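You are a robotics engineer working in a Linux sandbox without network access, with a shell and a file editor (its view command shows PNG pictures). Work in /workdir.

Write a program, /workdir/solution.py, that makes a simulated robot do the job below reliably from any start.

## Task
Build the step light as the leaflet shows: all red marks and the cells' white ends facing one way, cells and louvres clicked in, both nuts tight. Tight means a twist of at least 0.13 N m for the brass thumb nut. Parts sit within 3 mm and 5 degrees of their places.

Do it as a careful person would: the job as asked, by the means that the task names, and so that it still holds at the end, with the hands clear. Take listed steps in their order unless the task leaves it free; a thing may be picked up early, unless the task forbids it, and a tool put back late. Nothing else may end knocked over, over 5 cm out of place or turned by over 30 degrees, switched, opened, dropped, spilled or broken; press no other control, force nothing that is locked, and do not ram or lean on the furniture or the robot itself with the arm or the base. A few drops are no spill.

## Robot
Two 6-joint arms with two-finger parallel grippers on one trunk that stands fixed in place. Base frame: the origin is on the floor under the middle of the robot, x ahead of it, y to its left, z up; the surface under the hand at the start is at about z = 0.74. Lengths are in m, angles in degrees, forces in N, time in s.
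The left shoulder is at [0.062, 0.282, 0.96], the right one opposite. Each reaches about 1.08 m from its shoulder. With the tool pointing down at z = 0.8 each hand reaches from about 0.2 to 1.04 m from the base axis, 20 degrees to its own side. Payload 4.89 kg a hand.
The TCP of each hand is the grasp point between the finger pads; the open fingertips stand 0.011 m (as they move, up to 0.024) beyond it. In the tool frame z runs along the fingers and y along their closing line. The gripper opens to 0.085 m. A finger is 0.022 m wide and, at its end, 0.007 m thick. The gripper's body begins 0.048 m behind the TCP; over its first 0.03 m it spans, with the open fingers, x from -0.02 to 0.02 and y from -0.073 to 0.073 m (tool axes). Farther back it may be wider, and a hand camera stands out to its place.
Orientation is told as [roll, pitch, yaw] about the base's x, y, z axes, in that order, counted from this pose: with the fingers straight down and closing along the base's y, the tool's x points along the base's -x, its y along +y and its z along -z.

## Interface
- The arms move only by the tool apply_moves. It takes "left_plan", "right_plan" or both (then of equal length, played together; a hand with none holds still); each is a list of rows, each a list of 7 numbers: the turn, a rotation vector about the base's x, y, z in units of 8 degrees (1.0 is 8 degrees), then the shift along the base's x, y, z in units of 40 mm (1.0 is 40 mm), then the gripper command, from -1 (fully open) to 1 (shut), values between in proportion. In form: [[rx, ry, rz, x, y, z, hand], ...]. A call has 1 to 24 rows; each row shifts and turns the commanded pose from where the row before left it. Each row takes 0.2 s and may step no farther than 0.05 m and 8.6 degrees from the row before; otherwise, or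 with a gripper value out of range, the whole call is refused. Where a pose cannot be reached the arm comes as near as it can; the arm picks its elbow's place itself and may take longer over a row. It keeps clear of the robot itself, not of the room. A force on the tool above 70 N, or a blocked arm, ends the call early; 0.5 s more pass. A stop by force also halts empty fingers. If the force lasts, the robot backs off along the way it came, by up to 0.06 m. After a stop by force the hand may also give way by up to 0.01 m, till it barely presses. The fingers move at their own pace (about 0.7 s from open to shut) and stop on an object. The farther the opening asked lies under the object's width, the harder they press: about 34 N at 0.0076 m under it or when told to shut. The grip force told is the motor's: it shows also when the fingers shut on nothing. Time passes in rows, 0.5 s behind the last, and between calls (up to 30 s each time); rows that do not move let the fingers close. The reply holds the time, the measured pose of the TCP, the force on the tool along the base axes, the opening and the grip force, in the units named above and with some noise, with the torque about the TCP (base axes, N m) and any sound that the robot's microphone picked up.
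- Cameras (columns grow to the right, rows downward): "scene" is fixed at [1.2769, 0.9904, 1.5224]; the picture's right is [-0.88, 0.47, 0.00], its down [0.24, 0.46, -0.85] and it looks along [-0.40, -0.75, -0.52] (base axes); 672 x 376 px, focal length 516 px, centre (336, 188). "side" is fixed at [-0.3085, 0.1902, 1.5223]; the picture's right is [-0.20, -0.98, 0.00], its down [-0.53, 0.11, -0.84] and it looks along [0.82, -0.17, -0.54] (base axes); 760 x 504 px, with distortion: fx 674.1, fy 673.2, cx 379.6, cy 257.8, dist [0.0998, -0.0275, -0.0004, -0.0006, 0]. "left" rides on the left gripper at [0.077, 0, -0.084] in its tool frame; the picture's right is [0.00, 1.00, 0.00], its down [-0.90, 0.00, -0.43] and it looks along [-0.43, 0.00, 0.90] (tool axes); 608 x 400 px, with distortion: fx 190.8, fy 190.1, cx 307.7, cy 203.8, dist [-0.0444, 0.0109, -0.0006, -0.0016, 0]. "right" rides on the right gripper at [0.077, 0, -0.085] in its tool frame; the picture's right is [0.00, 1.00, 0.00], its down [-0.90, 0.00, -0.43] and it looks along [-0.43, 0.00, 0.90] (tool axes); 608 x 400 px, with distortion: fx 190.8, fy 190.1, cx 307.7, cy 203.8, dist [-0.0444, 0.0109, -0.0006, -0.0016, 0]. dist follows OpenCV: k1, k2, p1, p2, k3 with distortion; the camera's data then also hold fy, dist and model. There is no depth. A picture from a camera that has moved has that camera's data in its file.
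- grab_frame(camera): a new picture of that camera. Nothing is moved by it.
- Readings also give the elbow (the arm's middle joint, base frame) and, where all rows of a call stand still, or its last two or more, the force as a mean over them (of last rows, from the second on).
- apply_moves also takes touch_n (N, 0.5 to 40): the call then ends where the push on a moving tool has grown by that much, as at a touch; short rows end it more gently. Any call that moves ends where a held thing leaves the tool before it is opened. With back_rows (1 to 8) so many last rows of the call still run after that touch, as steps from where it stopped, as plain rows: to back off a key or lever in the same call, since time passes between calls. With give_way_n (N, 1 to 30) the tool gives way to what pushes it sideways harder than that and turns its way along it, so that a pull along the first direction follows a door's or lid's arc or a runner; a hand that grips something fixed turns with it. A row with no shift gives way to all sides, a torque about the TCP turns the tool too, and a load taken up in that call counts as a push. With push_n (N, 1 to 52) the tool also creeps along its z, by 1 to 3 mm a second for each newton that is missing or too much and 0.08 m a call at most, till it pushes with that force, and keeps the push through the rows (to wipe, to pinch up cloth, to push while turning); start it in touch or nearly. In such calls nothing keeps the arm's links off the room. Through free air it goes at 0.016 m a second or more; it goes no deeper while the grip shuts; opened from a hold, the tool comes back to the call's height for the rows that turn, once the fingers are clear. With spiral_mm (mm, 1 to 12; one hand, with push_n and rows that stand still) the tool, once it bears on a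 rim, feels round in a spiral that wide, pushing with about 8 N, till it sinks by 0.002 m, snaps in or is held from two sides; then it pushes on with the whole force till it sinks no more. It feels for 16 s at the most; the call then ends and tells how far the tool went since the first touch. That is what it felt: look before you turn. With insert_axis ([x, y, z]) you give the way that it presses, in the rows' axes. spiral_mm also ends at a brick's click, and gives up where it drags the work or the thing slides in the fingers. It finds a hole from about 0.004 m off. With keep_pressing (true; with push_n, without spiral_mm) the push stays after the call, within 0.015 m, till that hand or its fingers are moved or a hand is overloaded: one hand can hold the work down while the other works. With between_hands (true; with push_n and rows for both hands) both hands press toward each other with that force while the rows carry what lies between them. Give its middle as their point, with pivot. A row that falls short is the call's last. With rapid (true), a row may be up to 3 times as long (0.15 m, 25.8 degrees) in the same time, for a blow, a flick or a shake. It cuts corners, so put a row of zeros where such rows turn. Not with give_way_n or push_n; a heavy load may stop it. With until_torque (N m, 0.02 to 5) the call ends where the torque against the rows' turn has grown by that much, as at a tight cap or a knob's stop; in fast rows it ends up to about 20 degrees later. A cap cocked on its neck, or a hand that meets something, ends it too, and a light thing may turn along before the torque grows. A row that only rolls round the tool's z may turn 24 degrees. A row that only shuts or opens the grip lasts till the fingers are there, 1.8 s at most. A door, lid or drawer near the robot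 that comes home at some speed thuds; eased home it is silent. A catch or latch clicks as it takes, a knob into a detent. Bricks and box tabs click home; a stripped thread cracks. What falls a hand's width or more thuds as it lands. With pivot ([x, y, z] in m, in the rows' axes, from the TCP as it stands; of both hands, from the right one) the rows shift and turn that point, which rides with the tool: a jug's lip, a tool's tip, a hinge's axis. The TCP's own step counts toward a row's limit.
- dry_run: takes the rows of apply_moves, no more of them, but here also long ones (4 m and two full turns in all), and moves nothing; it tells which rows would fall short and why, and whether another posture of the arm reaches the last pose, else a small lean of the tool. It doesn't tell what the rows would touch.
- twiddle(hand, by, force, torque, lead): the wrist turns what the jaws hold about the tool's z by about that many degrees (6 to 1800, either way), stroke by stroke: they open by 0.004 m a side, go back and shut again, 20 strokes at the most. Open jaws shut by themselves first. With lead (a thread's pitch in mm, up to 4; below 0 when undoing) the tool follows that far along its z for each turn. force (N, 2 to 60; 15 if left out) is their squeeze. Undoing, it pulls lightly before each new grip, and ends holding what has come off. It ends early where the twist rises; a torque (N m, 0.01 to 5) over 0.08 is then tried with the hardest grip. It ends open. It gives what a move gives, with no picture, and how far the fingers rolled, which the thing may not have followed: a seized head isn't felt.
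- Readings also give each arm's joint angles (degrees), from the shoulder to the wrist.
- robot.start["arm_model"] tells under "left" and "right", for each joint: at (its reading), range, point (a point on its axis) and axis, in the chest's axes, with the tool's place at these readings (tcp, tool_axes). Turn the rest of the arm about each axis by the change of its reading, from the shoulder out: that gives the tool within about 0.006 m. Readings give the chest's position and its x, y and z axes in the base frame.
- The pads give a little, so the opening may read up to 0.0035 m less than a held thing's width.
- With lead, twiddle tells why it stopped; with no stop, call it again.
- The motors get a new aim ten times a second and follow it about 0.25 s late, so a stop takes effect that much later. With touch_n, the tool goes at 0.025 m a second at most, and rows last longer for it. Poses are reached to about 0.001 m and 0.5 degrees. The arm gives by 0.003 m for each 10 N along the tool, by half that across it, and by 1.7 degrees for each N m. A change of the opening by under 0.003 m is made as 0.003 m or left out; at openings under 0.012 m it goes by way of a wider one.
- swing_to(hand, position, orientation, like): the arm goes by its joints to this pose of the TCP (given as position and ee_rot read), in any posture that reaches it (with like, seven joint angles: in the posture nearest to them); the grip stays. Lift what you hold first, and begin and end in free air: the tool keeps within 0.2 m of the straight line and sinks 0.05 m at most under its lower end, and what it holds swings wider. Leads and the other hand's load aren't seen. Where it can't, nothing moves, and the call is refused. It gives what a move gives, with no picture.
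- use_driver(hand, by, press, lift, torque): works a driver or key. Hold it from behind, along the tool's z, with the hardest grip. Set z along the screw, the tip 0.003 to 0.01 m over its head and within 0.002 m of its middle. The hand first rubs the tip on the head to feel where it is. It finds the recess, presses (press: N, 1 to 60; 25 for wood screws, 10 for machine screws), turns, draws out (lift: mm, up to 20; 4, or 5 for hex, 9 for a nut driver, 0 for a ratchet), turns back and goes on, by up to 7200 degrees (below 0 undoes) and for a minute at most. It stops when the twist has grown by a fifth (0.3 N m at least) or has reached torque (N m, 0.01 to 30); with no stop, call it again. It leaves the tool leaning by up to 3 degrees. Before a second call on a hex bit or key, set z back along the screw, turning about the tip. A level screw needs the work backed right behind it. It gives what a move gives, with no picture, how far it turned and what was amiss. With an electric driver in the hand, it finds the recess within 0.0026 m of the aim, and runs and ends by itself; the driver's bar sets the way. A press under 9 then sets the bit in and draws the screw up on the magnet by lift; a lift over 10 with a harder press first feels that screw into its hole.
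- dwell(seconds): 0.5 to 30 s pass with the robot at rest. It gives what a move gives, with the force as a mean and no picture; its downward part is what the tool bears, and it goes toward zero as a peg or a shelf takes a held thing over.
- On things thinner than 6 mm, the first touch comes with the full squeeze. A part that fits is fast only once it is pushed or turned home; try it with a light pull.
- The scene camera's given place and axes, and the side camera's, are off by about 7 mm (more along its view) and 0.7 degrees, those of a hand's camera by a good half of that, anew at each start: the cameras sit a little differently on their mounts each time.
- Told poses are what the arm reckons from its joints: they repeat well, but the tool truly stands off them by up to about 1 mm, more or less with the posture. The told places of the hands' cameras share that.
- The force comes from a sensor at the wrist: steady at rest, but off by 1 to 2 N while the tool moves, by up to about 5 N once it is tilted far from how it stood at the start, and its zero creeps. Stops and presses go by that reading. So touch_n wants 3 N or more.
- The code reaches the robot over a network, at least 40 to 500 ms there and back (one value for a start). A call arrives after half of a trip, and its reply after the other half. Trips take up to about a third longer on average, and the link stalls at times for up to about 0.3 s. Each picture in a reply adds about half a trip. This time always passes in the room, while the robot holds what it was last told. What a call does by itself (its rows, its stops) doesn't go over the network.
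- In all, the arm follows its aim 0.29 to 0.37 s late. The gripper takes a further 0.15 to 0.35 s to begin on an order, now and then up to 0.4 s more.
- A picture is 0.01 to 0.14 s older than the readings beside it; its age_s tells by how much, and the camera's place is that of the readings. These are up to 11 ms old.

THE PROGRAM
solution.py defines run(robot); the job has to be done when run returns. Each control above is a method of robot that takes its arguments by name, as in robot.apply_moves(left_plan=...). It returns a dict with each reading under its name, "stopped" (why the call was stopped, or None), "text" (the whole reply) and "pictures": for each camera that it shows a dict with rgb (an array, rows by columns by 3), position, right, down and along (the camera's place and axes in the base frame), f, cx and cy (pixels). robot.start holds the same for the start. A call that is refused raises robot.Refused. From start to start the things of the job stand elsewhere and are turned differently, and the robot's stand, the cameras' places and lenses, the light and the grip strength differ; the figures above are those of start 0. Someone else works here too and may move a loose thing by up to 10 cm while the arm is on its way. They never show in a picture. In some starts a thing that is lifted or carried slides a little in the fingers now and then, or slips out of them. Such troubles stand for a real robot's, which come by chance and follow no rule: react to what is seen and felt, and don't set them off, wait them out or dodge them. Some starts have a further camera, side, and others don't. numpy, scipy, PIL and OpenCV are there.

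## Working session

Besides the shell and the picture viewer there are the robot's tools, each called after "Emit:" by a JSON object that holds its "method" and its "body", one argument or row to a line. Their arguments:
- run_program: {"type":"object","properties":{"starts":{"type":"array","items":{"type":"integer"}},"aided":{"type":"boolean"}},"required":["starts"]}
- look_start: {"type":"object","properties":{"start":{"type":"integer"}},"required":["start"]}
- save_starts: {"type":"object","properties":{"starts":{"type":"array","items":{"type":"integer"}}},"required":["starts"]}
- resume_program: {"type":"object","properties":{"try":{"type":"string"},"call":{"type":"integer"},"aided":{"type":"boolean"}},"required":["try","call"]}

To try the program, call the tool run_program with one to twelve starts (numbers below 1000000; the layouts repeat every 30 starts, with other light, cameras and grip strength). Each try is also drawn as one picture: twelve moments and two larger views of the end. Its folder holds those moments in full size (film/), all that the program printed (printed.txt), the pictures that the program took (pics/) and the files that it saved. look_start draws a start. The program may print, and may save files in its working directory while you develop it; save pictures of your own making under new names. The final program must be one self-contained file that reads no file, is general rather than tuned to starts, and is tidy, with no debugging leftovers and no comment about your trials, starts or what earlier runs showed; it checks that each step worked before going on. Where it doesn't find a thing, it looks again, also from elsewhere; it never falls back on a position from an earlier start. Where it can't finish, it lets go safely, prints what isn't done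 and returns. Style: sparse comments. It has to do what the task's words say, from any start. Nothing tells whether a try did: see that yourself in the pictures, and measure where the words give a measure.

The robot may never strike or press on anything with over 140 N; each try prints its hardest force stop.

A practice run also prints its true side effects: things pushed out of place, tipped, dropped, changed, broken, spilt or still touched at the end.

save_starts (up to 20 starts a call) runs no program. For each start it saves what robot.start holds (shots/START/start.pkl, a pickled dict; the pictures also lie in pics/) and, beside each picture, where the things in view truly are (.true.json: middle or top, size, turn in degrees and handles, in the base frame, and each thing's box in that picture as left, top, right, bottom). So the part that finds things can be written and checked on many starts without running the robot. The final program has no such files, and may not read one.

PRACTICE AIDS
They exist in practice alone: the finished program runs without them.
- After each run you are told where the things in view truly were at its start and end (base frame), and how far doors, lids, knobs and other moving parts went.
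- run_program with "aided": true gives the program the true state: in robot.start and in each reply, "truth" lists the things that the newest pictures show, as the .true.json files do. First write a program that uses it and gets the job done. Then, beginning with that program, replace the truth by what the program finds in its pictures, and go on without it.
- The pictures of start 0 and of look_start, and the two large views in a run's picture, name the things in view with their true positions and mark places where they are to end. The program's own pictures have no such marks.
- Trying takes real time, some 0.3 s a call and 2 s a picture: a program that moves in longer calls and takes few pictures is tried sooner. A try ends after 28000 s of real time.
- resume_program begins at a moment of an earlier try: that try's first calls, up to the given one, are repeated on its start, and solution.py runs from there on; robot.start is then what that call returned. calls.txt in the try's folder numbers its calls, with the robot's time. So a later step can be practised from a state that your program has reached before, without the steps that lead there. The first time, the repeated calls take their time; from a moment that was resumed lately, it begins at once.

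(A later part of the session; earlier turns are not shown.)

```bash
cd /workdir; cat src/30_shot.py src/40_parts.py
```

```text
PLAN_FOCAL, PLAN_HALF = 190.0, 380


def camera_pose(picture):
    return frame([picture["right"], picture["down"], picture["along"]], 1000 * np.array(picture["position"]))


def blocked(eye, points, solids, slack=1.0):
    """Which of the points lie behind one of the solids, each a pose and its boxes."""
    hidden = np.zeros(len(points), bool)
    for T, boxes in solids:
        back = inv(T)
        start = apply(back, eye)
        rays = (apply(back, points) - start).astype(np.float32)
        stop = 1 - slack / np.linalg.norm(rays, axis=1)
        slope = 1 / np.where(rays == 0, np.float32(1e-9), rays).T
        for low, high in boxes:
            a = (low - start).astype(np.float32)[:, None] * slope
            b = (high - start).astype(np.float32)[:, None] * slope
            enter, leave = np.minimum(a, b).max(0), np.maximum(a, b).min(0)
            hidden |= (enter < leave) & (enter < stop) & (leave > 0)
    return hidden


def grown(boxes, by):
    return [b + [[-by], [by]] for b in boxes]


class Shot:
    """A picture of a hand's camera, with its colours taken relative to the table's wood."""

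    def __init__(self, picture, hand):
        self.hand, self.opening = hand, hand.opening
        self.tool = camera_pose(picture) @ inv(hand.mount)
        self.tool[:3, 3] = hand.at[:3, 3]
        self.focal = np.array([picture["f"], picture.get("fy", picture["f"])])
        self.centre = np.array([picture["cx"], picture["cy"]]) - 0.5
        self.dist = picture.get("dist", np.zeros(5))
        rgb = picture["rgb"].astype(np.float32)
        logs = np.log(cv2.GaussianBlur(rgb, (0, 0), 0.7) + 5)
        tone = np.dstack([logs[..., 0] - logs[..., 1], logs[..., 2] - logs[..., 1], logs.mean(2)])
        warmth = tone[..., 0] - tone[..., 1]
        wood = (warmth > 0.35) & (tone[..., 0] > 0.03) & (tone[..., 2] > 3.7)
        usual = np.median(tone[wood], axis=0) if wood.sum() > 500 else np.float32([0.2, -0.33, 4.7])
        local = usual
        for blur in (16, 7):
            wood = (abs(tone - local) < [0.05, 0.09, 0.7]).all(2) & (abs(tone - usual) < [0.07, 0.13, 1.0]).all(2)
            sums = np.dstack([tone * wood[..., None], wood]).astype(np.float32)
            sums = cv2.resize(sums, None, fx=0.25, fy=0.25, interpolation=cv2.INTER_AREA)
            sums = cv2.resize(cv2.GaussianBlur(sums, (0, 0), blur), tone.shape[1::-1])
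            local = (sums[..., :3] + 0.03 * local) / (sums[..., 3:] + 0.03)
        self.tone = (tone - local).astype(np.float32)
        gain = np.exp([0.2 - usual[0], 0.0, -0.33 - usual[1]]) * 120 / np.exp(usual[2])
        self.rgb = rgb * gain.astype(np.float32)
        self.carried = [(self.tool @ hand.load.in_hand, hand.load.kind)] if hand.load else []
        self.plan_view = None

    @property
    def camera(self):
        return self.tool @ self.hand.mount @ self.hand.lens_fix

    def project(self, points, camera=None):
        q = apply(inv(self.camera if camera is None else camera), points)
        x, y = np.clip(q[:, :2].T / np.maximum(q[:, 2], 1e-3), -2.5, 2.5)
        k1, k2, p1, p2, k3 = self.dist
        r2 = x * x + y * y
        bulge = 1 + r2 * (k1 + r2 * (k2 + r2 * k3))
        u = x * bulge + 2 * p1 * x * y + p2 * (r2 + 2 * x * x)
        v = y * bulge + p1 * (r2 + 2 * y * y) + 2 * p2 * x * y
        return np.c_[u, v] * self.focal + self.centre

    def sees(self, points, solids=(), margin=2.0):
        pixels = self.project(points)
        rows, columns = self.rgb.shape[:2]
        inside = (pixels > 4).all(1) & (pixels < [columns - 5, rows - 50]).all(1)
        own = (self.tool, grown(gripper_boxes(self.opening), margin))
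        inside[inside] = ~blocked(self.camera[:3, 3], points[inside], [own, *solids])
        return inside

    def materials(self):
        """The picture redrawn as from straight above: a map for each material, and one of what is seen."""
        if self.plan_view is None:
            hidden = np.zeros(self.rgb.shape[:2], np.uint8)
            for T, boxes in [(self.tool, gripper_boxes(self.opening))] + [(U, kind.boxes) for U, kind in self.carried]:
                for b in grown(boxes, 3):
                    cv2.fillConvexPoly(hidden, cv2.convexHull(self.project(apply(T, corners(b))).astype(np.int32)), 1)
            hidden[[0, 1, -2, -1]] = hidden[:, [0, 1, -2, -1]] = hidden[-55:] = 1
            lens = np.array([[self.focal[0], 0, self.centre[0]], [0, self.focal[1], self.centre[1]], [0, 0, 1]])
            upright = np.array([[PLAN_FOCAL, 0, PLAN_HALF], [0, PLAN_FOCAL, PLAN_HALF], [0, 0, 1.0]])
            turn = np.diag([1.0, -1.0, -1.0]) @ self.camera[:3, :3]
            size = (2 * PLAN_HALF + 1,) * 2
            pixels = np.dstack(cv2.initUndistortRectifyMap(lens, np.array(self.dist), turn, upright, size, cv2.CV_32F))
            pixels = np.nan_to_num(pixels).clip(-9, 9999)
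            seen = 1 - sample(hidden, pixels, cv2.INTER_NEAREST).astype(np.float32)
            seen[[0, -1]] = seen[:, [0, -1]] = 0
            self.plan_view = {name: m * seen for name, m in materials_of(sample(self.tone, pixels)).items()}
            self.plan_view["seen"] = seen
        return self.plan_view

    def plan_index(self, x, y, z):
        eye = self.camera[:3, 3]
        scale = np.float32(PLAN_FOCAL / np.maximum(eye[2] - z, 20))
        column = ((x - np.float32(eye[0])) * scale + (PLAN_HALF + 0.5)).astype(np.int32).clip(0, 2 * PLAN_HALF)
        row = ((np.float32(eye[1]) - y) * scale + (PLAN_HALF + 0.5)).astype(np.int32).clip(0, 2 * PLAN_HALF)
        return row * (2 * PLAN_HALF + 1) + column


def ramp(value, zero, one):
    return np.clip((value - zero) / (one - zero), 0, 1)


def materials_of(tone):
    red, blue, light = np.moveaxis(tone, -1, 0)
    wood = ramp(abs(red), 0.13, 0.06) * ramp(abs(blue), 0.2, 0.1)
    grey = ramp(abs(red + 0.18), 0.2, 0.1) * ramp(abs(blue - 0.29), 0.22, 0.11)
    found = dict(wood=wood * ramp(light, -1.1, -0.7), grey=grey,
                 white=grey * ramp(light, -0.25, 0.1),
                 paper=ramp(abs(red + 0.15), 0.14, 0.08) * ramp(blue, 0.08, 0.16) * ramp(light, -0.6, -0.25),
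                 black=ramp(light, -0.3, -0.65) * ramp(blue, 0.0, 0.15) * ramp(red, -0.5, -0.35),
                 green=ramp(red, -0.22, -0.38) * ramp(blue, 0.32, 0.2),
                 blue=ramp(red, -0.22, -0.36) * ramp(blue, 0.3, 0.42),
                 red=ramp(red, 0.03, 0.25) * ramp(blue, -0.05, 0.08),
                 brass=ramp(blue, -0.15, -0.35) * ramp(abs(red - 0.05), 0.3, 0.2))
    return {name: m.astype(np.float32) for name, m in found.items()}


def sample(image, pixels, how=cv2.INTER_LINEAR):
    pixels = pixels.astype(np.float32)
    return cv2.remap(image, pixels[..., 0], pixels[..., 1], how, borderMode=cv2.BORDER_REPLICATE)


# Colour mixes that rise across an edge, going out of the named material.
OUT_OF_GREY, OUT_OF_GREEN, OUT_OF_RED = (1, 0, -1), (1, -1, 0), (-1, 1, 0)
OUT_OF_BLACK, OUT_OF_BRASS, INTO_HOLE = (0.4, 0.4, 0.4), (-0.8, 0, 1.4), (-0.5, -0.5, -0.5)


def edge(a, b, outward, mix, spacing=3.0):
    """Samples along an edge; each row holds a point, the tangent, the way out and the colour mix."""
    a, b = np.array(a, float), np.array(b, float)
    length = np.linalg.norm(b - a)
    count = max(2, int(length / spacing))
    points = a + np.outer(np.linspace(0.8 / length, 1 - 0.8 / length, count), b - a)
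    return np.c_[points, np.tile(np.r_[(b - a) / length, outward, mix], (count, 1))]


def polygon(corners, z, mix, spacing=3.0):
    """The edges of a level polygon; going round it anticlockwise, the way out is to the right."""
    pairs = zip(corners, corners[1:] + corners[:1])
    return np.vstack([edge((*a, z), (*b, z), (b[1] - a[1], a[0] - b[0], 0), mix, spacing) for a, b in pairs])


def oblong(x, y):
    return [(-x, -y), (x, -y), (x, y), (-x, y)]


def hole(x, y, z, radius, count=12):
    c, s = np.cos(np.arange(count) * 2 * np.pi / count), np.sin(np.arange(count) * 2 * np.pi / count)
    zero = 0 * c
    return np.c_[x + radius * c, y + radius * s, z + zero, -s, c, zero, -c, -s, zero, np.tile(INTO_HOLE, (count, 1))]


def box_outline(b, eye, mix, spacing=3.0):
    """The edges of a box that lie on its silhouette."""
    rows = []
    for i, j, k in ((0, 1, 2), (1, 2, 0), (2, 0, 1)):
        for sj, sk in itertools.product((0, 1), repeat=2):
            facing = [(eye[axis] - b[s, axis]) * (2 * s - 1) > 0 for axis, s in ((j, sj), (k, sk))]
            if facing[0] != facing[1]:
                ends, outward = np.zeros((2, 3)), np.zeros(3)
                ends[:, i], ends[:, j], ends[:, k] = b[:, i], b[sj, j], b[sk, k]
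                outward[[j, k]] = 2 * sj - 1, 2 * sk - 1
                rows.append(edge(*ends, outward, mix, spacing))
    return np.vstack(rows)


def drum_outline(start, end, radius, eye, mix, spacing=2.0, ends=("cap", "cap")):
    """The silhouette of a cylinder; each end is a cap, a seam on its surface or None."""
    start, end = np.array(start, float), np.array(end, float)
    axis = (end - start) / np.linalg.norm(end - start)
    towards = eye - start - axis * ((eye - start) @ axis)
    distance = max(np.linalg.norm(towards), 1e-6)
    towards, rows = towards / distance, [np.zeros((0, 12))]
    across = np.cross(axis, towards)
    limit = np.arccos(min(1, radius / distance))
    if distance > radius:
        for s in (-1, 1):
            out = np.cos(limit) * towards + s * np.sin(limit) * across
            rows.append(edge(start + radius * out, end + radius * out, out, mix, spacing))
    for centre, way, style in ((start, -axis, ends[0]), (end, axis, ends[1])):
        for angle in np.arange(-np.pi, np.pi, spacing / radius):
            out = np.cos(angle) * towards + np.sin(angle) * across
            if style == "seam" and abs(angle) < limit - 0.3:
                rows.append(np.r_[centre + radius * out, np.cross(axis, out), way, mix])
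            elif style == "cap" and (abs(angle) < limit) != ((eye - centre) @ way > 0):
                rows.append(np.r_[centre + radius * out, np.cross(axis, out), out + way, mix])
    return np.vstack(rows)


def housing_edges(eye):
    rows = box_outline(box(-112, 112, -29, 29, 0, 18), eye, OUT_OF_GREY)
    return rows[(rows[:, 0] < 91) | ((rows[:, 0] > 111.5) & (abs(rows[:, 1]) < 25))]


def cover_edges(eye):
    return np.vstack([polygon(oblong(111.6, 28.6), 30, OUT_OF_GREY),
                      polygon([(74, -10.3), (86.8, 0), (74, 10.3)], 30, OUT_OF_RED)])


def plate_edges(thickness, mix):
    return lambda eye: box_outline(box(-93, 93, -18, 18, 0, thickness), eye, mix)


def cell_edges(eye):
    return np.vstack([drum_outline((-25, 0, 7), (10.5, 0, 7), 7, eye, OUT_OF_GREEN, 1.5, ("cap", "seam")),
                      drum_outline((10.5, 0, 7), (23.3, 0, 7), 7, eye, OUT_OF_GREY, 1.5, (None, "cap"))])


def louvre_edges(eye):
    rows = box_outline(box(-10, 10, -27, 27, 0, 10.5), eye, OUT_OF_BLACK, 1.5)
    rows = rows[(abs(rows[:, 1]) > 17) | ((rows[:, 0] < -9) & (rows[:, 2] > 10))]
    return np.vstack([rows, hole(0, -21.5, 10.5, 2.6), hole(0, 21.5, 10.5, 2.6)])


def nut_edges(eye):
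    return np.vstack([drum_outline((0, 0, 0), (0, 0, 12), 10.8, eye, OUT_OF_BRASS, 1.5), hole(0, 0, 12, 3.2)])


def spots(xs, ys, z):
    return np.array([(x, y, z) for x in xs for y in ys], float)


def fence(x, y, z, along=7, across=2):
    """Spots round an oblong."""
    return np.vstack([spots(np.linspace(-x + 6, x - 6, along), (-y, y), z),
                      spots((-x, x), np.linspace(-y / 2, y / 2, across), z)])


class Grip:
    """How a part is held: its width there, the fingertips' height over its underside, and the leeway in that."""

    def __init__(self, width, tips, shifts=(0,), lean=0, yaws=(0, 180)):
        self.width, self.tips, self.shifts, self.lean, self.yaws = width, tips, shifts, lean, yaws
        self.open = width + 16


class Kind:
    """A kind of thing. Its looks are groups of spots with the material that they show (or with "-", don't).

    Its hints are rings of spots with the least share of a material; they tell where to search.
    It is put into the assembly with the first of its grips.
    """

    def __init__(self, name, size, looks=(), edges=None, grips=(), boxes=None, hints=None, period=360, lies_at=0.0):
        self.name, self.size, self.looks, self.edges, self.grips = name, np.array(size, float), looks, edges, grips
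        self.period, self.lies_at = period, lies_at
        self.boxes = boxes or [box(-size[0] / 2, size[0] / 2, -size[1] / 2, size[1] / 2, 0, size[2])]
        self.hints = hints or [(name, circle(min(size[:2]) / 2.5, points[0, 2]), 0.34) for name, points in looks[:1]]

    def turns(self, T):
        """The poses in which the part looks the same."""
        return [T @ pose(yaw=yaw) for yaw in range(0, 360, self.period or 30)]


def plate(name, thickness, material, mix, tips):
    looks = [(material, np.vstack([fence(88, 14, thickness, 9), spots((-72, -36, 0, 36, 72), (0,), thickness)])),
             ("-" + material, spots(np.linspace(-80, 80, 7), (-25, 25), thickness / 2)),
             ("-" + material, spots((-100, 100), (-10, 0, 10), thickness / 2)),
             (material, spots((-80, 80), (-10, 0, 10), thickness))]
    grip = Grip(36, tips, shifts=(0, -20, 20, -36, 36), lean=20)
    return Kind(name, (186, 36, thickness), looks, plate_edges(thickness, mix), [grip], period=180, lies_at=10.0)


CLEARING = ("wood", circle(70, 0, 16), 0.27)
HOUSING = Kind("housing", (224, 58, 18),
               [("-wood", fence(108, 25, 14, 11)), ("wood", spots(np.linspace(-100, 100, 9), (-38, 38), 9)),
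                ("wood", spots((-122, 122), (-20, -10, 10, 20), 9)), ("grey", spots(np.linspace(-100, 80, 7), (-25, 25), 14)),
                ("red", np.vstack([spots((100,), (-20, -13, 13, 20), 4), spots((98, 106), (-27.5, 27.5), 18)]))],
               housing_edges, [Grip(58, 4, shifts=(0, -20, 20))],
               boxes=[box(-112, 112, -29, 29, 0, 18), box(-92, 92, -10, 10, 0, 23)]
               + [box(s * x0, s * x1, -r, r, 0, z) for s in (-1, 1) for x0, x1, r, z in ((84, 107, 5.5, 44), (98, 104, 3, 58))],
               hints=[("-wood", circle(23, 14), 0.34), CLEARING])
COVER = Kind("cover", (224, 58, 30),
             [("grey", np.vstack([fence(107, 23, 30, 11), spots((-90, -80, 93), (-12, 12), 30)])),
              ("-grey", np.vstack([spots(np.linspace(-100, 100, 7), (-35, 35), 30), spots((-118, 118), (-15, 15), 30)])),
              ("-grey", spots((-36, 0, 36), (-9, 0, 9), 27)), ("red", spots((77, 80), (-2.5, 2.5), 30))],
             cover_edges, [Grip(58, 14, shifts=(0, -15, 15, -30, 30), lean=15)],
             hints=[("grey", circle(23, 30), 0.34), CLEARING])
BOARD = plate("board", 2.0, "green", OUT_OF_GREEN, -3.5)
REFLECTOR = plate("reflector", 10.0, "white", OUT_OF_GREY, 1.0)
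LENS = plate("lens", 6.0, "blue", OUT_OF_GREY, 1.0)
CELL = Kind("cell", (50, 14, 14),
            [("green", spots(np.linspace(-21, 8, 5), (-3.5, 0, 3.5), 9)), ("grey", spots((15, 18, 21), (-3, 0, 3), 9)),
             ("-green", fence(31, 11.5, 7, 6)), ("-grey", spots((15, 21), (-12, 12), 7))],
            cell_edges, [Grip(14, 2.5)], lies_at=6.0)
LOUVRE = Kind("louvre", (20, 54, 10.5),
              [("black", np.vstack([spots((-6, -1), (-22, -11, 0, 11, 22), 9), spots((6,), (-22, 22), 9)])),
               ("wood", np.vstack([spots((-17, 17), (-22, -8, 8, 22), 5), spots((-5, 5), (-34, 34), 5)])),
               ("red", spots((7.5,), (-11, -4, 4, 11), 4))],
              louvre_edges, [Grip(54, 2.0), Grip(20, 1.5, shifts=(-21, 21), yaws=(90, 270))])
NUT = Kind("nut", (22, 22, 12), [("brass", circle(7, 10)), ("-brass", circle(16.5, 6, 10)), ("wood", circle(21, 6, 10))],
           nut_edges, [Grip(22, 2.5)], period=0)
CELL_REST, PLATE_REST = Kind("cell rest", (70, 120, 4)), Kind("plate rest", (130, 195, 3))

# The leaflet's frame lies in the middle of its foot, with y towards where it leans.
LEAFLET_RUN, LEAFLET_TOP = 193.0, 265.0
SLOPE = np.array([0, LEAFLET_RUN, LEAFLET_TOP]) / LEAFLET_TOP


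def on_leaflet(xs, heights):
    return np.array([(x, 0, 0) + z * SLOPE for x in xs for z in heights])


LEAFLET = Kind("leaflet", (420, LEAFLET_RUN, LEAFLET_TOP),
               [("paper", on_leaflet(np.linspace(-195, 195, 9), (7,))), ("wood", spots(np.linspace(-195, 195, 9), (-12,), 0)),
                ("paper", on_leaflet((-200, 200), (15, 45, 90, 150, 210))), ("-paper", on_leaflet((-224, 224), (8, 25, 45))),
                ("wood", on_leaflet((-224, 224), (4, 15))), ("-wood", on_leaflet((-140, 0, 140), (40, 100, 160, 220)))],
               boxes=[box(-215, 215, z * SLOPE[1] - 3, LEAFLET_RUN + 10, z, z + 15) for z in np.arange(0, LEAFLET_TOP, 15)],
               hints=[("paper", circle(14, 7), 0.15), ("wood", circle(14, 0), 0.2)])
```

```bash
cd /workdir; cat src/50_see.py src/60_table.py src/70_plan.py
```

```text
def share(material, points, shots, x, y, z, yaws=(0.0,)):
    """How many of the spots show the material, from 0 to 1, for each place (rows) and yaw (columns)."""
    cos, sin = np.float32(np.cos(np.radians(yaws))[:, None]), np.float32(np.sin(np.radians(yaws))[:, None])
    x, y = np.float32(x)[:, None, None], np.float32(y)[:, None, None]
    px, py, pz = np.float32(points.T)
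    found = seen = 0.0
    for shot in shots:
        index = shot.plan_index(x + (cos * px - sin * py), y + (sin * px + cos * py), z + pz)
        found = found + shot.materials()[material.lstrip("-")].ravel()[index].sum(2)
        seen = seen + shot.materials()["seen"].ravel()[index].sum(2)
    if material[0] == "-":
        found = seen - found
    doubt = 0.35 * np.maximum(len(points) - seen, 0)
    return (found + 0.3 * doubt) / (seen + doubt)


def shows(material, points, shots, T):
    return share(material, apply(T, points), shots, [0], [0], 0).item()


def likeness(kind, shots, x, y, z, yaws):
    score = 1.0
    for material, points in kind.looks:
        score = score * share(material, points, shots, x, y, z, yaws) ** (0.5 if material == "red" else 1)
    return score ** (3 / len(kind.looks))


def search(kind, shots, centre, radius, z, most=1, least=0.3):
    """The likeliest poses of the kind within the radius, as (likeness, pose), the best first."""
    step = max(2.0, min(kind.size[:2].min() / 6, 12))
    x, y = [g.ravel() + c for g, c in zip(np.meshgrid(*[np.arange(-radius, radius + 1, step)] * 2), centre)]
    keep = np.hypot(x - centre[0], y - centre[1]) <= radius
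    for material, points, enough in kind.hints:
        keep[keep] = share(material, points, shots, x[keep], y[keep], z)[:, 0] > enough
    x, y = x[keep], y[keep]
    turn = min(12.0, np.degrees(2.5 * step / kind.size[:2].max()))
    yaws = np.arange(0, max(kind.period, 1), turn)
    if not len(x):
        return []
    scores = np.vstack([likeness(kind, shots, x[k:k + 400], y[k:k + 400], z, yaws) for k in range(0, len(x), 400)])
    best, found = scores.max(1), []
    for _ in range(most + 2):
        i = best.argmax()
        if best[i] < 0.5 * least:
            break
        fx, fy = [g.ravel() + c for g, c in zip(np.meshgrid(*[np.linspace(-step, step, 7)] * 2), (x[i], y[i]))]
        fine_yaws = yaws[scores[i].argmax()] + (np.linspace(-turn, turn, 9) if kind.period else np.zeros(1))
        fine = likeness(kind, shots, fx, fy, z, fine_yaws)
        weight = np.maximum(fine - 0.93 * fine.max(), 1e-12)
        weight /= weight.sum()
        if fine.max() >= least:
            found.append((fine.max(), pose(weight.sum(1) @ fx, weight.sum(1) @ fy, z, weight.sum(0) @ fine_yaws)))
        best[np.hypot(x - x[i], y - y[i]) < max(kind.size[:2].min(), kind.size[:2].max() / 2)] = 0
    return sorted(found, key=lambda f: -f[0])[:most]


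class EdgeView:
    """A part's edges as one picture should show them, and the picture's gradients across them."""

    def __init__(self, kind, T, shot, solids, span):
        self.shot = shot
        rows = kind.edges(apply(inv(T), shot.camera[:3, 3]))
        carried = [(U, grown(load.boxes, 1.5)) for U, load in shot.carried if load is not kind]
        rows = rows[shot.sees(apply(T, rows[:, :3]), [(T, kind.boxes[1:]), *solids, *carried])]
        self.points, self.count = rows[:, :3], len(rows)
        if not self.count:
            return
        self.pixels = shot.project(apply(T, self.points))
        along = shot.project(apply(T, self.points + 0.1 * rows[:, 3:6])) - self.pixels
        along /= np.linalg.norm(along, axis=1, keepdims=True) + 1e-9
        outward = shot.project(apply(T, self.points + 0.01 * rows[:, 6:9])) - self.pixels
        self.normal = along[:, ::-1] * [1, -1]
        self.normal *= np.where((self.normal * outward).sum(1) < 0, -1, 1)[:, None]
        steps = np.arange(-span - 0.75, span + 0.76, 0.25)
        across = self.pixels[:, None] + steps[:, None] * self.normal[:, None]
        colours = sum(sample(shot.rgb, across + k * along[:, None], cv2.INTER_CUBIC) for k in (-1, 0, 1)) / 3
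        profile = np.einsum("nsc,nc->ns", colours, rows[:, 9:12])
        self.rise = cv2.GaussianBlur(profile[:, 6:] - profile[:, :-6], (0, 1), 1.2)
        self.steps = steps[3:-3]

    def offsets(self, T, camera=None):
        """How far each sample would lie from where it was laid, along its normal."""
        return ((self.shot.project(apply(T, self.points), camera) - self.pixels) * self.normal).sum(1)

    def slopes(self, T):
        return np.stack([(self.offsets(T @ twist(0.01 * e)) - self.offsets(T)) / 0.01 for e in np.eye(6)], 1)

    def camera_slopes(self, T):
        return np.stack([(self.offsets(T, self.shot.camera @ twist(0.01 * e)) - self.offsets(T)) / 0.01 for e in np.eye(6)], 1)

    def match(self, width):
        """The offset of the edge found for each sample, and its weight."""
        rise, i = self.rise, np.arange(self.count)
        peak = (rise[:, 1:-1] >= rise[:, :-2]) & (rise[:, 1:-1] > rise[:, 2:])
        k = 1 + (peak * np.maximum(rise, 0)[:, 1:-1] * np.exp(-0.5 * (self.steps[1:-1] / width) ** 2)).argmax(1)
        a, b, c = rise[i, k - 1], rise[i, k], rise[i, k + 1]
        offset = self.steps[k] + 0.25 * np.clip(0.5 * (a - c) / np.minimum(a - 2 * b + c, -1e-6), -1, 1)
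        return offset, ramp(b, 3, 14) * peak[i, k - 1]


class Fit:
    """A part's pose from its edges. Spread is how far the guess may be off in each of the part's six freedoms."""

    def __init__(self, kind, guess, shots, spread, solids=(), sweep=None):
        self.pose, self.support, self.count, self.error = guess, 0.0, 0, np.array(spread, float)
        lay = lambda span: [v for v in (EdgeView(kind, self.pose, s, solids, span) for s in shots) if v.count]
        if sweep is not None:
            self.sweep(lay(16), sweep)
        stiffness, fringe = np.diag(1 / np.r_[spread, 0.15] ** 2), 0.0
        for width in (2.5, 1.8, 1.2, 1.0, 0.8, 0.8):
            self.views = lay(np.ceil(2 * width))
            if not self.views:
                return
            slopes = np.vstack([np.c_[v.slopes(self.pose), np.ones(v.count)] for v in self.views])
            offset, strength = np.hstack([v.match(width) for v in self.views])
            state = np.r_[untwist(inv(guess) @ self.pose), 0.0]
            change = np.r_[np.zeros(6), fringe]
            for _ in range(4):
                miss = offset - slopes @ change
                weight = strength / (1 + (miss / (0.45 * width)) ** 2) / 0.5 ** 2
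                normal = slopes.T @ (slopes * weight[:, None]) + stiffness
                change = np.linalg.solve(normal, slopes.T @ (weight * offset) - stiffness @ state)
            self.pose, fringe = self.pose @ twist(change[:6]), change[6]
        self.count = len(miss)
        self.support = float(np.mean((abs(miss) < 0.8) * np.sqrt(strength)))
        self.error = np.sqrt(np.diag(np.linalg.inv(normal)))[:6]

    def sweep(self, views, ranges):
        """Tries a grid of poses round the guess and keeps the one whose edges rise most."""
        if not views:
            return
        slopes = np.vstack([v.slopes(self.pose) for v in views])
        rise = np.vstack([np.sqrt(ramp(v.rise, 3, 40)) for v in views])
        counts = np.clip(np.ceil(np.array(ranges) * np.percentile(abs(slopes), 90, axis=0)), 0, 10).astype(int)
        grid = np.array(list(itertools.product(*[np.linspace(-r, r, 2 * n + 1) if n else [0] for r, n in zip(ranges, counts)])))
        index = np.rint((grid @ slopes.T - views[0].steps[0]) * 4).astype(int).clip(0, rise.shape[1] - 1)
        self.pose = self.pose @ twist(grid[rise[np.arange(len(rise)), index].sum(1).argmax()])


ON_TABLE = (3.0, 3.0, 0.01, 0.01, 0.01, 4.0)
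CALIBRATION_VIEWS = [pose(20, 0, 100), pose(60, 0, 170), pose(30, 60, 95), pose(10, -50, 95, pitch=-20),
                     pose(0, 70, 100, yaw=90), pose(0, -70, 100, yaw=-90)]


def calibrate(hand, thing, guess, shots, solids):
    """Finds how the hand's camera truly sits, and where a part lies, from pictures of it. Returns whether they agree."""
    kind, T, fringe = thing.kind, guess, 0.0
    stiffness = np.diag(1 / np.array([30, 30, 0.01, 0.01, 0.01, 30, 4, 4, 4, 0.6, 0.6, 0.6, 0.15]) ** 2)
    loose = (4.0, 4.0, 4.0, 0.6, 0.6, 4.0)
    seen = [Fit(kind, T, [shot], loose, solids, sweep=(6, 6, 4, 0, 0, 2)) for shot in shots]
    targets = [(view, view.offsets(fit.pose)) for fit in seen if fit.support > 0.5 for view in fit.views]
    if len(targets) < 4:
        return False
    for width in (None, None, 1.2, 1.0, 0.8, 0.8):
        if width:
            views = [v for v in (EdgeView(kind, T, shot, solids, 3) for shot in shots) if v.count]
            offset, strength = np.hstack([v.match(width) for v in views])
        else:
            views = [view for view, _ in targets]
            offset = np.hstack([found - view.offsets(T) for view, found in targets])
            strength = np.ones(len(offset))
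        slopes = np.vstack([np.c_[v.slopes(T), v.camera_slopes(T), np.ones(v.count)] for v in views])
        state = np.r_[untwist(inv(guess) @ T), untwist(hand.lens_fix), 0.0]
        change = np.r_[np.zeros(12), fringe]
        for _ in range(6):
            miss = offset - slopes @ change
            weight = strength / (1 + (miss / (0.45 * (width or 3))) ** 2) / 0.5 ** 2
            normal = slopes.T @ (slopes * weight[:, None]) + stiffness
            change = np.linalg.solve(normal, slopes.T @ (weight * offset) - stiffness @ state)
        T, hand.lens_fix, fringe = T @ twist(change[:6]), hand.lens_fix @ twist(change[6:12]), change[12]
    hand.calibrated = np.mean((abs(miss) < 0.8) * np.sqrt(strength)) > 0.6
    if hand.calibrated:
        thing.pose = T
    else:
        hand.lens_fix = np.eye(4)
    return hand.calibrated


class Slot:
    """A part's place in the housing's frame.

    The part may first touch at mouth above its seat; stopped lower than inside, it has found its way in.
    """

    def __init__(self, kind, x, z, mouth, inside, clicks=False):
        self.kind, self.pose, self.mouth, self.inside, self.clicks = kind, pose(x, 0, z), mouth, inside, clicks


SLOTS = ([Slot(CELL, x, 8.0, 16, 17.5, clicks=True) for x in (-57, 0, 57)]
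         + [Slot(BOARD, 0, 24.1, 20, 2), Slot(REFLECTOR, 0, 27.3, 17, 2), Slot(LENS, 0, 37.3, 7, 2), Slot(COVER, 0, 18.0, 14, 2)]
         + [Slot(LOUVRE, x, 48.0, 5, 2.8, clicks=True) for x in (-54, -18, 18, 54)]
         + [Slot(NUT, x, 48.0, 10, 7.7) for x in (-101, 101)])


class Thing:
    def __init__(self, kind, T):
        self.kind, self.pose, self.in_hand, self.lost = kind, T, None, False


class Relief:
    """How high the solids stand, on a grid of 2 mm."""

    def __init__(self, solids, margin):
        self.height = np.full((1000, 750), TABLE - 1, np.float32)
        blocks = [apply(T, corners(b + np.outer([-1, 1], [margin, margin, 0]))) for T, boxes in solids for b in boxes]
        for block in sorted(blocks, key=lambda points: points[:, 2].max()):
            cv2.fillConvexPoly(self.height, cv2.convexHull(self.cells(block)), float(block[:, 2].max()))

    @staticmethod
    def cells(points):
        return np.rint(points[:, :2] / 2 + [0, 500]).astype(np.int32).clip(0, [749, 999])

    def clear(self, points):
        column, row = self.cells(points).T
        return bool((points[:, 2] > self.height[row, column]).all())


class Table:
    """What is known of the table: the things on it, and the slots that are filled."""

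    def __init__(self):
        self.things, self.filled, self.overview = [], [], []
        self.housing = None

    def add(self, kind, T):
        self.things.append(Thing(kind, T))
        return self.things[-1]

    def all_of(self, kind):
        return [thing for thing in self.things if thing.kind is kind]

    def goal(self, slot):
        return self.housing.pose @ slot.pose

    def solids(self, *without):
        standing = [thing for thing in self.things if thing not in without and thing.in_hand is None and not thing.lost]
        built = self.filled if self.housing in standing else []
        return [(thing.pose, thing.kind.boxes) for thing in standing] + [(self.goal(slot), slot.kind.boxes) for slot in built]

    def beside(self, thing):
        """The solids that may hide a part from close by."""
        return [(T, boxes) for T, boxes in self.solids(thing, *self.all_of(LEAFLET)) if apart(T, thing.pose) < 230]

    def relief(self, *without, margin=2.5):
        return Relief(self.solids(*without), margin)

    def sightings(self, kind, shots, z, centre=None, radius=380, least=0.3):
        """Where the pictures show the kind, as (likeness, pose), the surest first."""
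        leaflets = [(thing.pose, LEAFLET.boxes) for thing in self.all_of(LEAFLET)]
        found = []
        for shot in shots:
            eye = shot.camera[:3, 3]
            middle = (eye + 200 * shot.camera[:3, 2])[:2] if centre is None else centre
            found += [f for f in search(kind, [shot], middle, radius, z, 6, least) if not blocked(eye, f[1][None, :3, 3], leaflets)[0]]
        found.sort(key=lambda f: -f[0])
        merged = []
        while found:
            score, T = found[0]
            same = [f for f in found if apart(f[1], T) < 22]
            found = [f for f in found if apart(f[1], T) >= 22]
            T[:2, 3] = np.mean([U[:2, 3] for other, U in same if other > score - 0.15], axis=0)
            merged.append((score + 0.2 * sum(f[0] for f in same[1:3]), T))
        return sorted(merged, key=lambda f: -f[0])

    def free_places(self, thing):
        """Poses on the bare table with room round the part, the nearest first."""
        x, y = [g.ravel() for g in np.meshgrid(np.arange(350, 950, 25.0), np.arange(-600, 601, 25.0))]
        yaws = yaw_of(thing.pose) + np.array(sorted(range(-165, 181, 15), key=abs))
        length, width = thing.kind.size[:2] / 2 + 24
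        ground = lattice(box(-length, length, -width, width, 0, 0), 18)
        bare = np.hstack([share("wood", ground, self.overview, x, y, TABLE, [yaw]) for yaw in yaws]) > 0.93
        relief = self.relief(thing)
        cost = np.hypot(x - thing.pose[0, 3], y - thing.pose[1, 3])[:, None] + abs(yaws - yaws[0])
        for i, k in sorted(np.argwhere(bare), key=lambda index: cost[tuple(index)]):
            T = pose(x[i], y[i], TABLE, yaws[k])
            if relief.clear(apply(T, ground)):
                yield T

    def register(self, shots):
        """Measures where the assembly stands; returns whether it was seen where it was expected."""
        top = next((slot for slot in self.filled if slot.kind is COVER), Slot(HOUSING, 0, 0, 0, 0))
        others = self.solids(self.housing, *self.all_of(LEAFLET))
        others += [(self.goal(slot), slot.kind.boxes) for slot in self.filled if slot.pose[2, 3] > top.pose[2, 3] + 20]
        fit = Fit(top.kind, self.goal(top), shots, ON_TABLE, others, sweep=(4, 4, 0, 0, 0, 2))
        if fit.support > 0.5:
            self.housing.pose = fit.pose @ inv(top.pose)
        return fit.support > 0.5


STEEPEST = 35


class Way:
    """A way to take a part: the hand, the grip, the part's pose as it is counted, and the hand's pose in its frame."""

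    def __init__(self, cost, hand, grip, T, hold):
        self.cost, self.hand, self.grip, self.pose, self.hold = cost, hand, grip, T, hold


@functools.lru_cache(maxsize=None)
def holds(grip, lean):
    """Poses of the hand in the part's frame, each with how awkward it is. A leaning pad grips near its low corner."""
    found = []
    for pitch, shift, yaw in itertools.product(range(-lean, lean + 1, 5), grip.shifts, grip.yaws):
        sine = np.sin(np.radians(pitch))
        tips = grip.tips + (11 - 12 * abs(sine)) * abs(sine)
        hold = pose(yaw=yaw) @ pose(shift, 0, tips, pitch=pitch) @ pose(-12 * sine, 0, fingertip(grip.width))
        found.append((abs(pitch) + abs(shift) / 3, hold))
    return found


def fits(hand, G, opening, relief, spare=6):
    return hand.reaches(G, spare) and hand.reaches(shifted(G, z=HEADROOM), spare) and relief.clear(hand.body(G, opening))


def ways_to_take(hands, grip, poses, lean, relief):
    found = []
    for hand, (cost, hold), U in itertools.product(hands, holds(grip, lean), poses):
        G = shifted(U @ hold, z=max(0, TABLE + 0.5 - U[2, 3] - grip.tips))
        if fits(hand, G, grip.open, relief):
            stretch, roll, _ = hand.posture(G)
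            away = apart(hand.aim, hand.home) < 20
            found.append(Way(cost + abs(roll) / 40 + max(0, stretch - 770) / 15 + 4 * away, hand, grip, U, inv(U) @ G))
    return found


def best_way(ways, goal, relief):
    """The easiest of the ways by which the part can also be put at the goal."""
    good = [way for way in ways if fits(way.hand, goal @ way.hold, way.grip.width + 10, relief, 12)]
    return min(good, key=lambda way: way.cost + abs(way.hand.posture(goal @ way.hold)[1]) / 40, default=None)


def pressing_pose(hand, start, end, relief):
    """A pose in which the shut fingers' tip touches the start, and from which it can go on to the end."""
    axis = np.cross([0, 0, 1], hand.inward(pose(*start)))
    facing = np.degrees(np.arctan2(*-hand.inward(pose(*start))[1::-1]))
    for lean, turn in itertools.product(range(0, 50, 5), (0, 90, -90, 160, -160, 135, -135)):
        G = twist(np.r_[0, 0, 0, lean * axis]) @ pose(yaw=facing + turn)
        tip = apply(G, corners(box(-11, 11, -7, 7, -24, -24)))
        lowest = tip[tip[:, 2] < tip[:, 2].min() + 1.5]
        G[:3, 3] = start - np.r_[lowest[:, :2].mean(0), lowest[:, 2].min()]
        if all(fits(hand, shifted(G, *k * (end - start) + [0, 0, 2]), 0, relief, 3) for k in np.linspace(0, 1, 4)):
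            return G
    return None
```

```bash
cd /workdir; cat devlog.py dv.py xf.py build.py mont.py xr.py; ls runs/016_start51 runs/016_start51/* | head -50
```

```text
import pickle,types,traceback,time as _time
np.set_printoptions(suppress=True,linewidth=250,precision=2)
def brief(T): return np.round(np.r_[T[:3,3],yaw_of(T),lean_and_yaw(T)[0][:2]],2)
SPY=[None]
def say(*a):
    if SPY[0]: SPY[0].say(*a)
class Spy:
    """Development proxy: logs calls and keeps pictures."""
    def __init__(s,robot):
        s.r=robot; s.start=robot.start; s.Refused=robot.Refused; s.n=0; s.f=open('trace.txt','w'); s.shots=[]; s.truth=robot.start.get('truth'); s.states=[]; SPY[0]=s
    def say(s,*a):
        print(f'[{s.n}]',*a,file=s.f,flush=True)
    def __getattr__(s,name):
        def call(**k):
            s.n+=1
            r=getattr(s.r,name)(**k)
            if r.get('truth') is not None: s.truth=r['truth']
            if name!='grab_frame':
                h=k.get('hand') or ('left' if 'left_plan' in k else 'right')
                o={a:b for a,b in k.items() if not a.endswith('plan')}
                rows=len(k.get(h+'_plan',[]))
                extra=[l[:170] for l in r['text'].split('\n') if l.strip() and not l.startswith(('clock','left_','right_','chest','left joints','right joints','stops so far'))]
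                g=lambda key:r.get(h+'_'+key)
                s.say('   ',name[:5],h[0],rows,o or '',f"t={r.get('clock')}",np.round(1000*np.array(g('position')),1),g('ee_rot'),'F',g('mean force') or g('ft_force'),'M',g('torque'),'w',round(1000*g('gripper_width'),1),g('gripper_force'),' | '.join(extra).replace('the force on the tool changed by as much as was asked; the commanded pose now lies on the row','TOUCH').split("TOUCH's")[0])
            else: s.say('    frame',k['camera'],'#',len(s.shots))
            return r
        return call
def look(self):
    r=self.robot.grab_frame(camera=self.name)['pictures'][self.name]
    load=self.load and (self.load.kind.name,self.load.in_hand.copy())
    pic=dict(r); pic['rgb']=cv2.imencode('.jpg',r['rgb'],[cv2.IMWRITE_JPEG_QUALITY,97,cv2.IMWRITE_JPEG_SAMPLING_FACTOR,cv2.IMWRITE_JPEG_SAMPLING_FACTOR_444])[1]
    self.robot.shots.append(dict(hand=self.name,pic=pic,opening=self.opening,mount=self.mount,fix=self.lens_fix.copy(),load=load,call=self.robot.n,aim=self.aim.copy(),at=self.at.copy(),truth=self.robot.truth))
    s=Shot(r,self); s.index=len(self.robot.shots)-1
    return s
Hand.look=look
FITS=[]
_fit=Fit.__init__
def fit_init(self,kind,guess,shots,spread,solids=(),sweep=None):
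    _fit(self,kind,guess,shots,spread,solids,sweep)
    ids=[getattr(s,'index',None) for s in shots]
    FITS.append(dict(kind=kind.name,guess=guess,shots=ids,spread=spread,solids=list(solids),sweep=sweep,pose=self.pose,support=self.support))
    if spread[0]!=4.0: say('  fit',len(FITS)-1,kind.name,ids,brief(self.pose),'d',untwist(inv(guess)@self.pose),'sup %.2f n %d'%(self.support,self.count),'err',self.error[[0,1,5]])
Fit.__init__=fit_init
def _show(a):
    if isinstance(a,Hand): return a.name
    if isinstance(a,Thing): return a.kind.name+str(brief(a.pose))
    if isinstance(a,Slot): return f'{a.kind.name}@{a.pose[0,3]:.0f}'
    if isinstance(a,Kind): return a.name
    if isinstance(a,Way): return f'{a.hand.name} cost {a.cost:.1f} hold {brief(a.hold)}'
    if isinstance(a,np.ndarray) and a.shape==(4,4): return str(brief(a))
    if isinstance(a,list): return ' '.join(_show(b) for b in a if isinstance(b,Thing))
    return '' if callable(a) else str(a)[:40]
def _wrap(name):
    f=getattr(Builder,name)
    def g(self,*a):
        say(name.upper(),*map(_show,a))
        try: r=f(self,*a)
        except Trouble as t:
            say('TROUBLE in',name,t); raise
        if name=='lower': say(' lower ->',r,untwist(inv(a[1])@a[0].at))
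        elif name=='tune': say(' tuned',a[0].calibrated,untwist(a[0].lens_fix),*map(_show,a[1]))
        elif r is not None: say(' ',name,'->',_show(r))
        return r
    setattr(Builder,name,g)
for _n in ('fill','pick','relay','slide','set_down','find_again','lower','tighten','tune','discover'): _wrap(_n)
_trim=Hand.trim
def trim(self,goal):
    _trim(self,goal); say(' trimmed',untwist(inv(self.at)@goal))
Hand.trim=trim
_shows=shows
def shows(*a):
    r=_shows(*a); say(' shows',a[0],'%.2f'%r); return r
def spied(job):
    def run(robot):
        s=Spy(robot)
        try: job(s)
        except Exception:
            say(traceback.format_exc()); print(traceback.format_exc()[-600:])
        finally:
            pickle.dump(s.shots,open('log.pkl','wb')); pickle.dump(FITS,open('fits.pkl','wb'))
    return run
import json,glob,pickle,types,numpy as np,cv2
import core
from core import *
from PIL import Image, ImageDraw
from mont import mont,crop
KIND={'housing':'housing','board':'board','reflector':'reflector','lens':'lens','cover':'cover','cell':'cell','nut':'nut','louvre':'louvre','leaflet':'leaflet'}
def truth(s):
    T={}
    for f in sorted(glob.glob(f'shots/{s%30}/pics/*.true.json')):
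        for t in json.load(open(f))['things']:
            k=KIND.get(t['name'].split()[-1],t['name'])
            T[(k,tuple(t['centre']))]=(k,pose(t['centre'][0]*1e3,t['centre'][1]*1e3,t['foot_top_z'][0]*1e3,t['yaw']))
    return list(T.values())
def shot(l,hands):
    h=hands.setdefault(l['hand'],types.SimpleNamespace(name=l['hand'],mount=l['mount'],lens_fix=np.eye(4),load=None))
    h.at=camera_pose(l['pic'])@inv(l['mount']); h.opening=l['opening']; h.load=l.get('load')
    s=Shot(l['pic'],h); s.raw=l['pic']['rgb']; return s
def survey_shots(s):
    H={}; return [shot(l,H) for l in pickle.load(open(f'runs/007_start{s}/log.pkl','rb'))]
KINDS={k.name:k for k in (HOUSING,COVER,BOARD,REFLECTOR,LENS,CELL,LOUVRE,NUT,LEAFLET)}
def overlay(S,items,bx=None,sc=3,gamma=0.7,pad=25):
    pts=[]
    for kind,T in items:
        if kind.edges:
            r=kind.edges(apply(inv(T),S.camera[:3,3])); P=apply(T,r[:,:3]); P=P[S.sees(P)]
        else: P=apply(T,np.vstack([p for m,p in kind.looks]))
        pts.append(S.project(P))
    pts=np.vstack(pts) if pts else np.zeros((0,2))
    if bx is None: bx=(*np.maximum(pts.min(0)-pad,0).astype(int),*np.minimum(pts.max(0)+pad,[608,400]).astype(int))
    im=crop(S.raw,tuple(int(v) for v in bx),sc,gamma); d=ImageDraw.Draw(im)
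    for u,v in (pts+0.5-bx[:2])*sc: d.ellipse([u-.7,v-.7,u+.7,v+.7],fill=(0,255,255))
    return im
def hands_of(s):
    r=types.SimpleNamespace(start=pickle.load(open(f'shots/{s}/start.pkl','rb')))
    return {n:Hand(r,n) for n in('left','right')}
def close_ups():
    H=hands_of(0); S=[]
    for l in pickle.load(open('runs/004_start0/log.pkl','rb')):
        H[l['hand']].note(l['read']); s=Shot(l['pic'],H[l['hand']]); s.raw=l['pic']['rgb']; S.append(s)
    return S
def brief(T): return np.round(np.r_[T[:3,3],yaw_of(T),lean_and_yaw(T)[0][:2]],2)
np.set_printoptions(suppress=True,linewidth=200,precision=2)
def logged(run):
    out=[]
    for l in pickle.load(open((glob.glob(f'runs/{run}/log.pkl')+glob.glob(f'runs/*{run}*/log.pkl'))[0],'rb')):
        l['pic']['rgb']=cv2.imdecode(l['pic']['rgb'],1)
        load=l['load'] and types.SimpleNamespace(kind=KINDS[l['load'][0]],in_hand=l['load'][1])
        h=types.SimpleNamespace(name=l['hand'],mount=l['mount'],lens_fix=l['fix'],load=load,opening=l['opening'],at=l['at'])
        s=Shot(l['pic'],h); s.raw=l['pic']['rgb']; s.info=l; s.load=load; out.append(s)
    return out
def resid(kind,T,shots,key,solids=(),width=2.0):
    """mean outward offset in mm, grouped by key(point,outward)"""
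    out={}
    for s in shots:
        rows=kind.edges(apply(inv(T),s.camera[:3,3])); rows=rows[s.sees(apply(T,rows[:,:3]),[(T,kind.boxes[1:]),*solids])]
        v=EdgeView(kind,T,s,solids,5)
        if not v.count: continue
        off,w=v.match(width)
        for r,o,ww,n,p in zip(rows,off,w,v.normal,v.pixels):
            k=key(r)
            if k is None: continue
            name,d=k; sc=(s.project(apply(T,[r[:3]+0.1*np.array(d)]))[0]-p)@n/0.1
            if abs(sc)>0.3: out.setdefault(name,[]).append((o/sc,ww))
    return {k:(round(float(np.median(np.array(v)[:,0])),2),round(float(np.std(np.array(v)[:,0])),2),round(float(np.mean(np.array(v)[:,1])),1),len(v)) for k,v in sorted(out.items())}
run=spied(run)
import glob,sys
s=''.join(open(f).read() for f in sorted(glob.glob('src/*.py')))
open('core.py','w').write(s)
for n in sys.argv[1:]: s+='\n\n'+open(n+'.py').read()
open('solution.py','w').write(s)
import sys,pickle
from PIL import Image, ImageDraw
import numpy as np
def mont(ims,cols,path,labels=None):
    w=max(i.width for i in ims); h=max(i.height for i in ims)
    W=Image.new('RGB',(w*cols,h*((len(ims)+cols-1)//cols)))
    for k,i in enumerate(ims):
        i=i.copy()
        if labels: ImageDraw.Draw(i).text((3,3),str(labels[k]),fill=(255,255,0))
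        W.paste(i,((k%cols)*w,(k//cols)*h))
    W.save(path)
def crop(rgb,box,s,gamma=1.0):
    a=(255*(rgb/255.)**gamma).astype(np.uint8)
    im=Image.fromarray(a).crop(box); return im.resize((int(im.width*s),int(im.height*s)),Image.BICUBIC)
def revive(r,run,start=0):
    import glob
    now=r.start; r.start=pickle.load(open(f'/workdir/shots/{start}/start.pkl','rb'))
    H=[Hand(r,n) for n in('left','right')]
    log=pickle.load(open(glob.glob(f'/workdir/runs/{run}*/log.pkl')[0],'rb'))
    for h in H:
        h.note(now); h.aim=h.at.copy(); h.asked=h.opening
        f=[l['fix'] for l in log if l['hand']==h.name]
        if f: h.lens_fix=f[-1]
    return H
runs/016_start51/calls.txt
runs/016_start51/film.png
runs/016_start51/fits.pkl
runs/016_start51/log.pkl
runs/016_start51/printed.txt
runs/016_start51/solution.py
runs/016_start51/trace.txt

runs/016_start51:
calls.txt
film
film.png
fits.pkl
log.pkl
pics
printed.txt
solution.py
trace.txt

runs/016_start51/film:
00_0s.png
01_38s.png
02_82s.png
03_142s.png
04_201s.png
05_282s.png
06_394s.png
07_544s.png
08_713s.png
09_881s.png
10_1032s.png
11_1176s.png

runs/016_start51/pics:
000_left.json
000_left.png
000_right.json
000_right.png
000_scene.json
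000_scene.png
000_side.json
000_side.png
004_right.json
004_right.png
006_right.json
006_right.png
009_right.json
009_right.png
013_left.json
013_left.png
```

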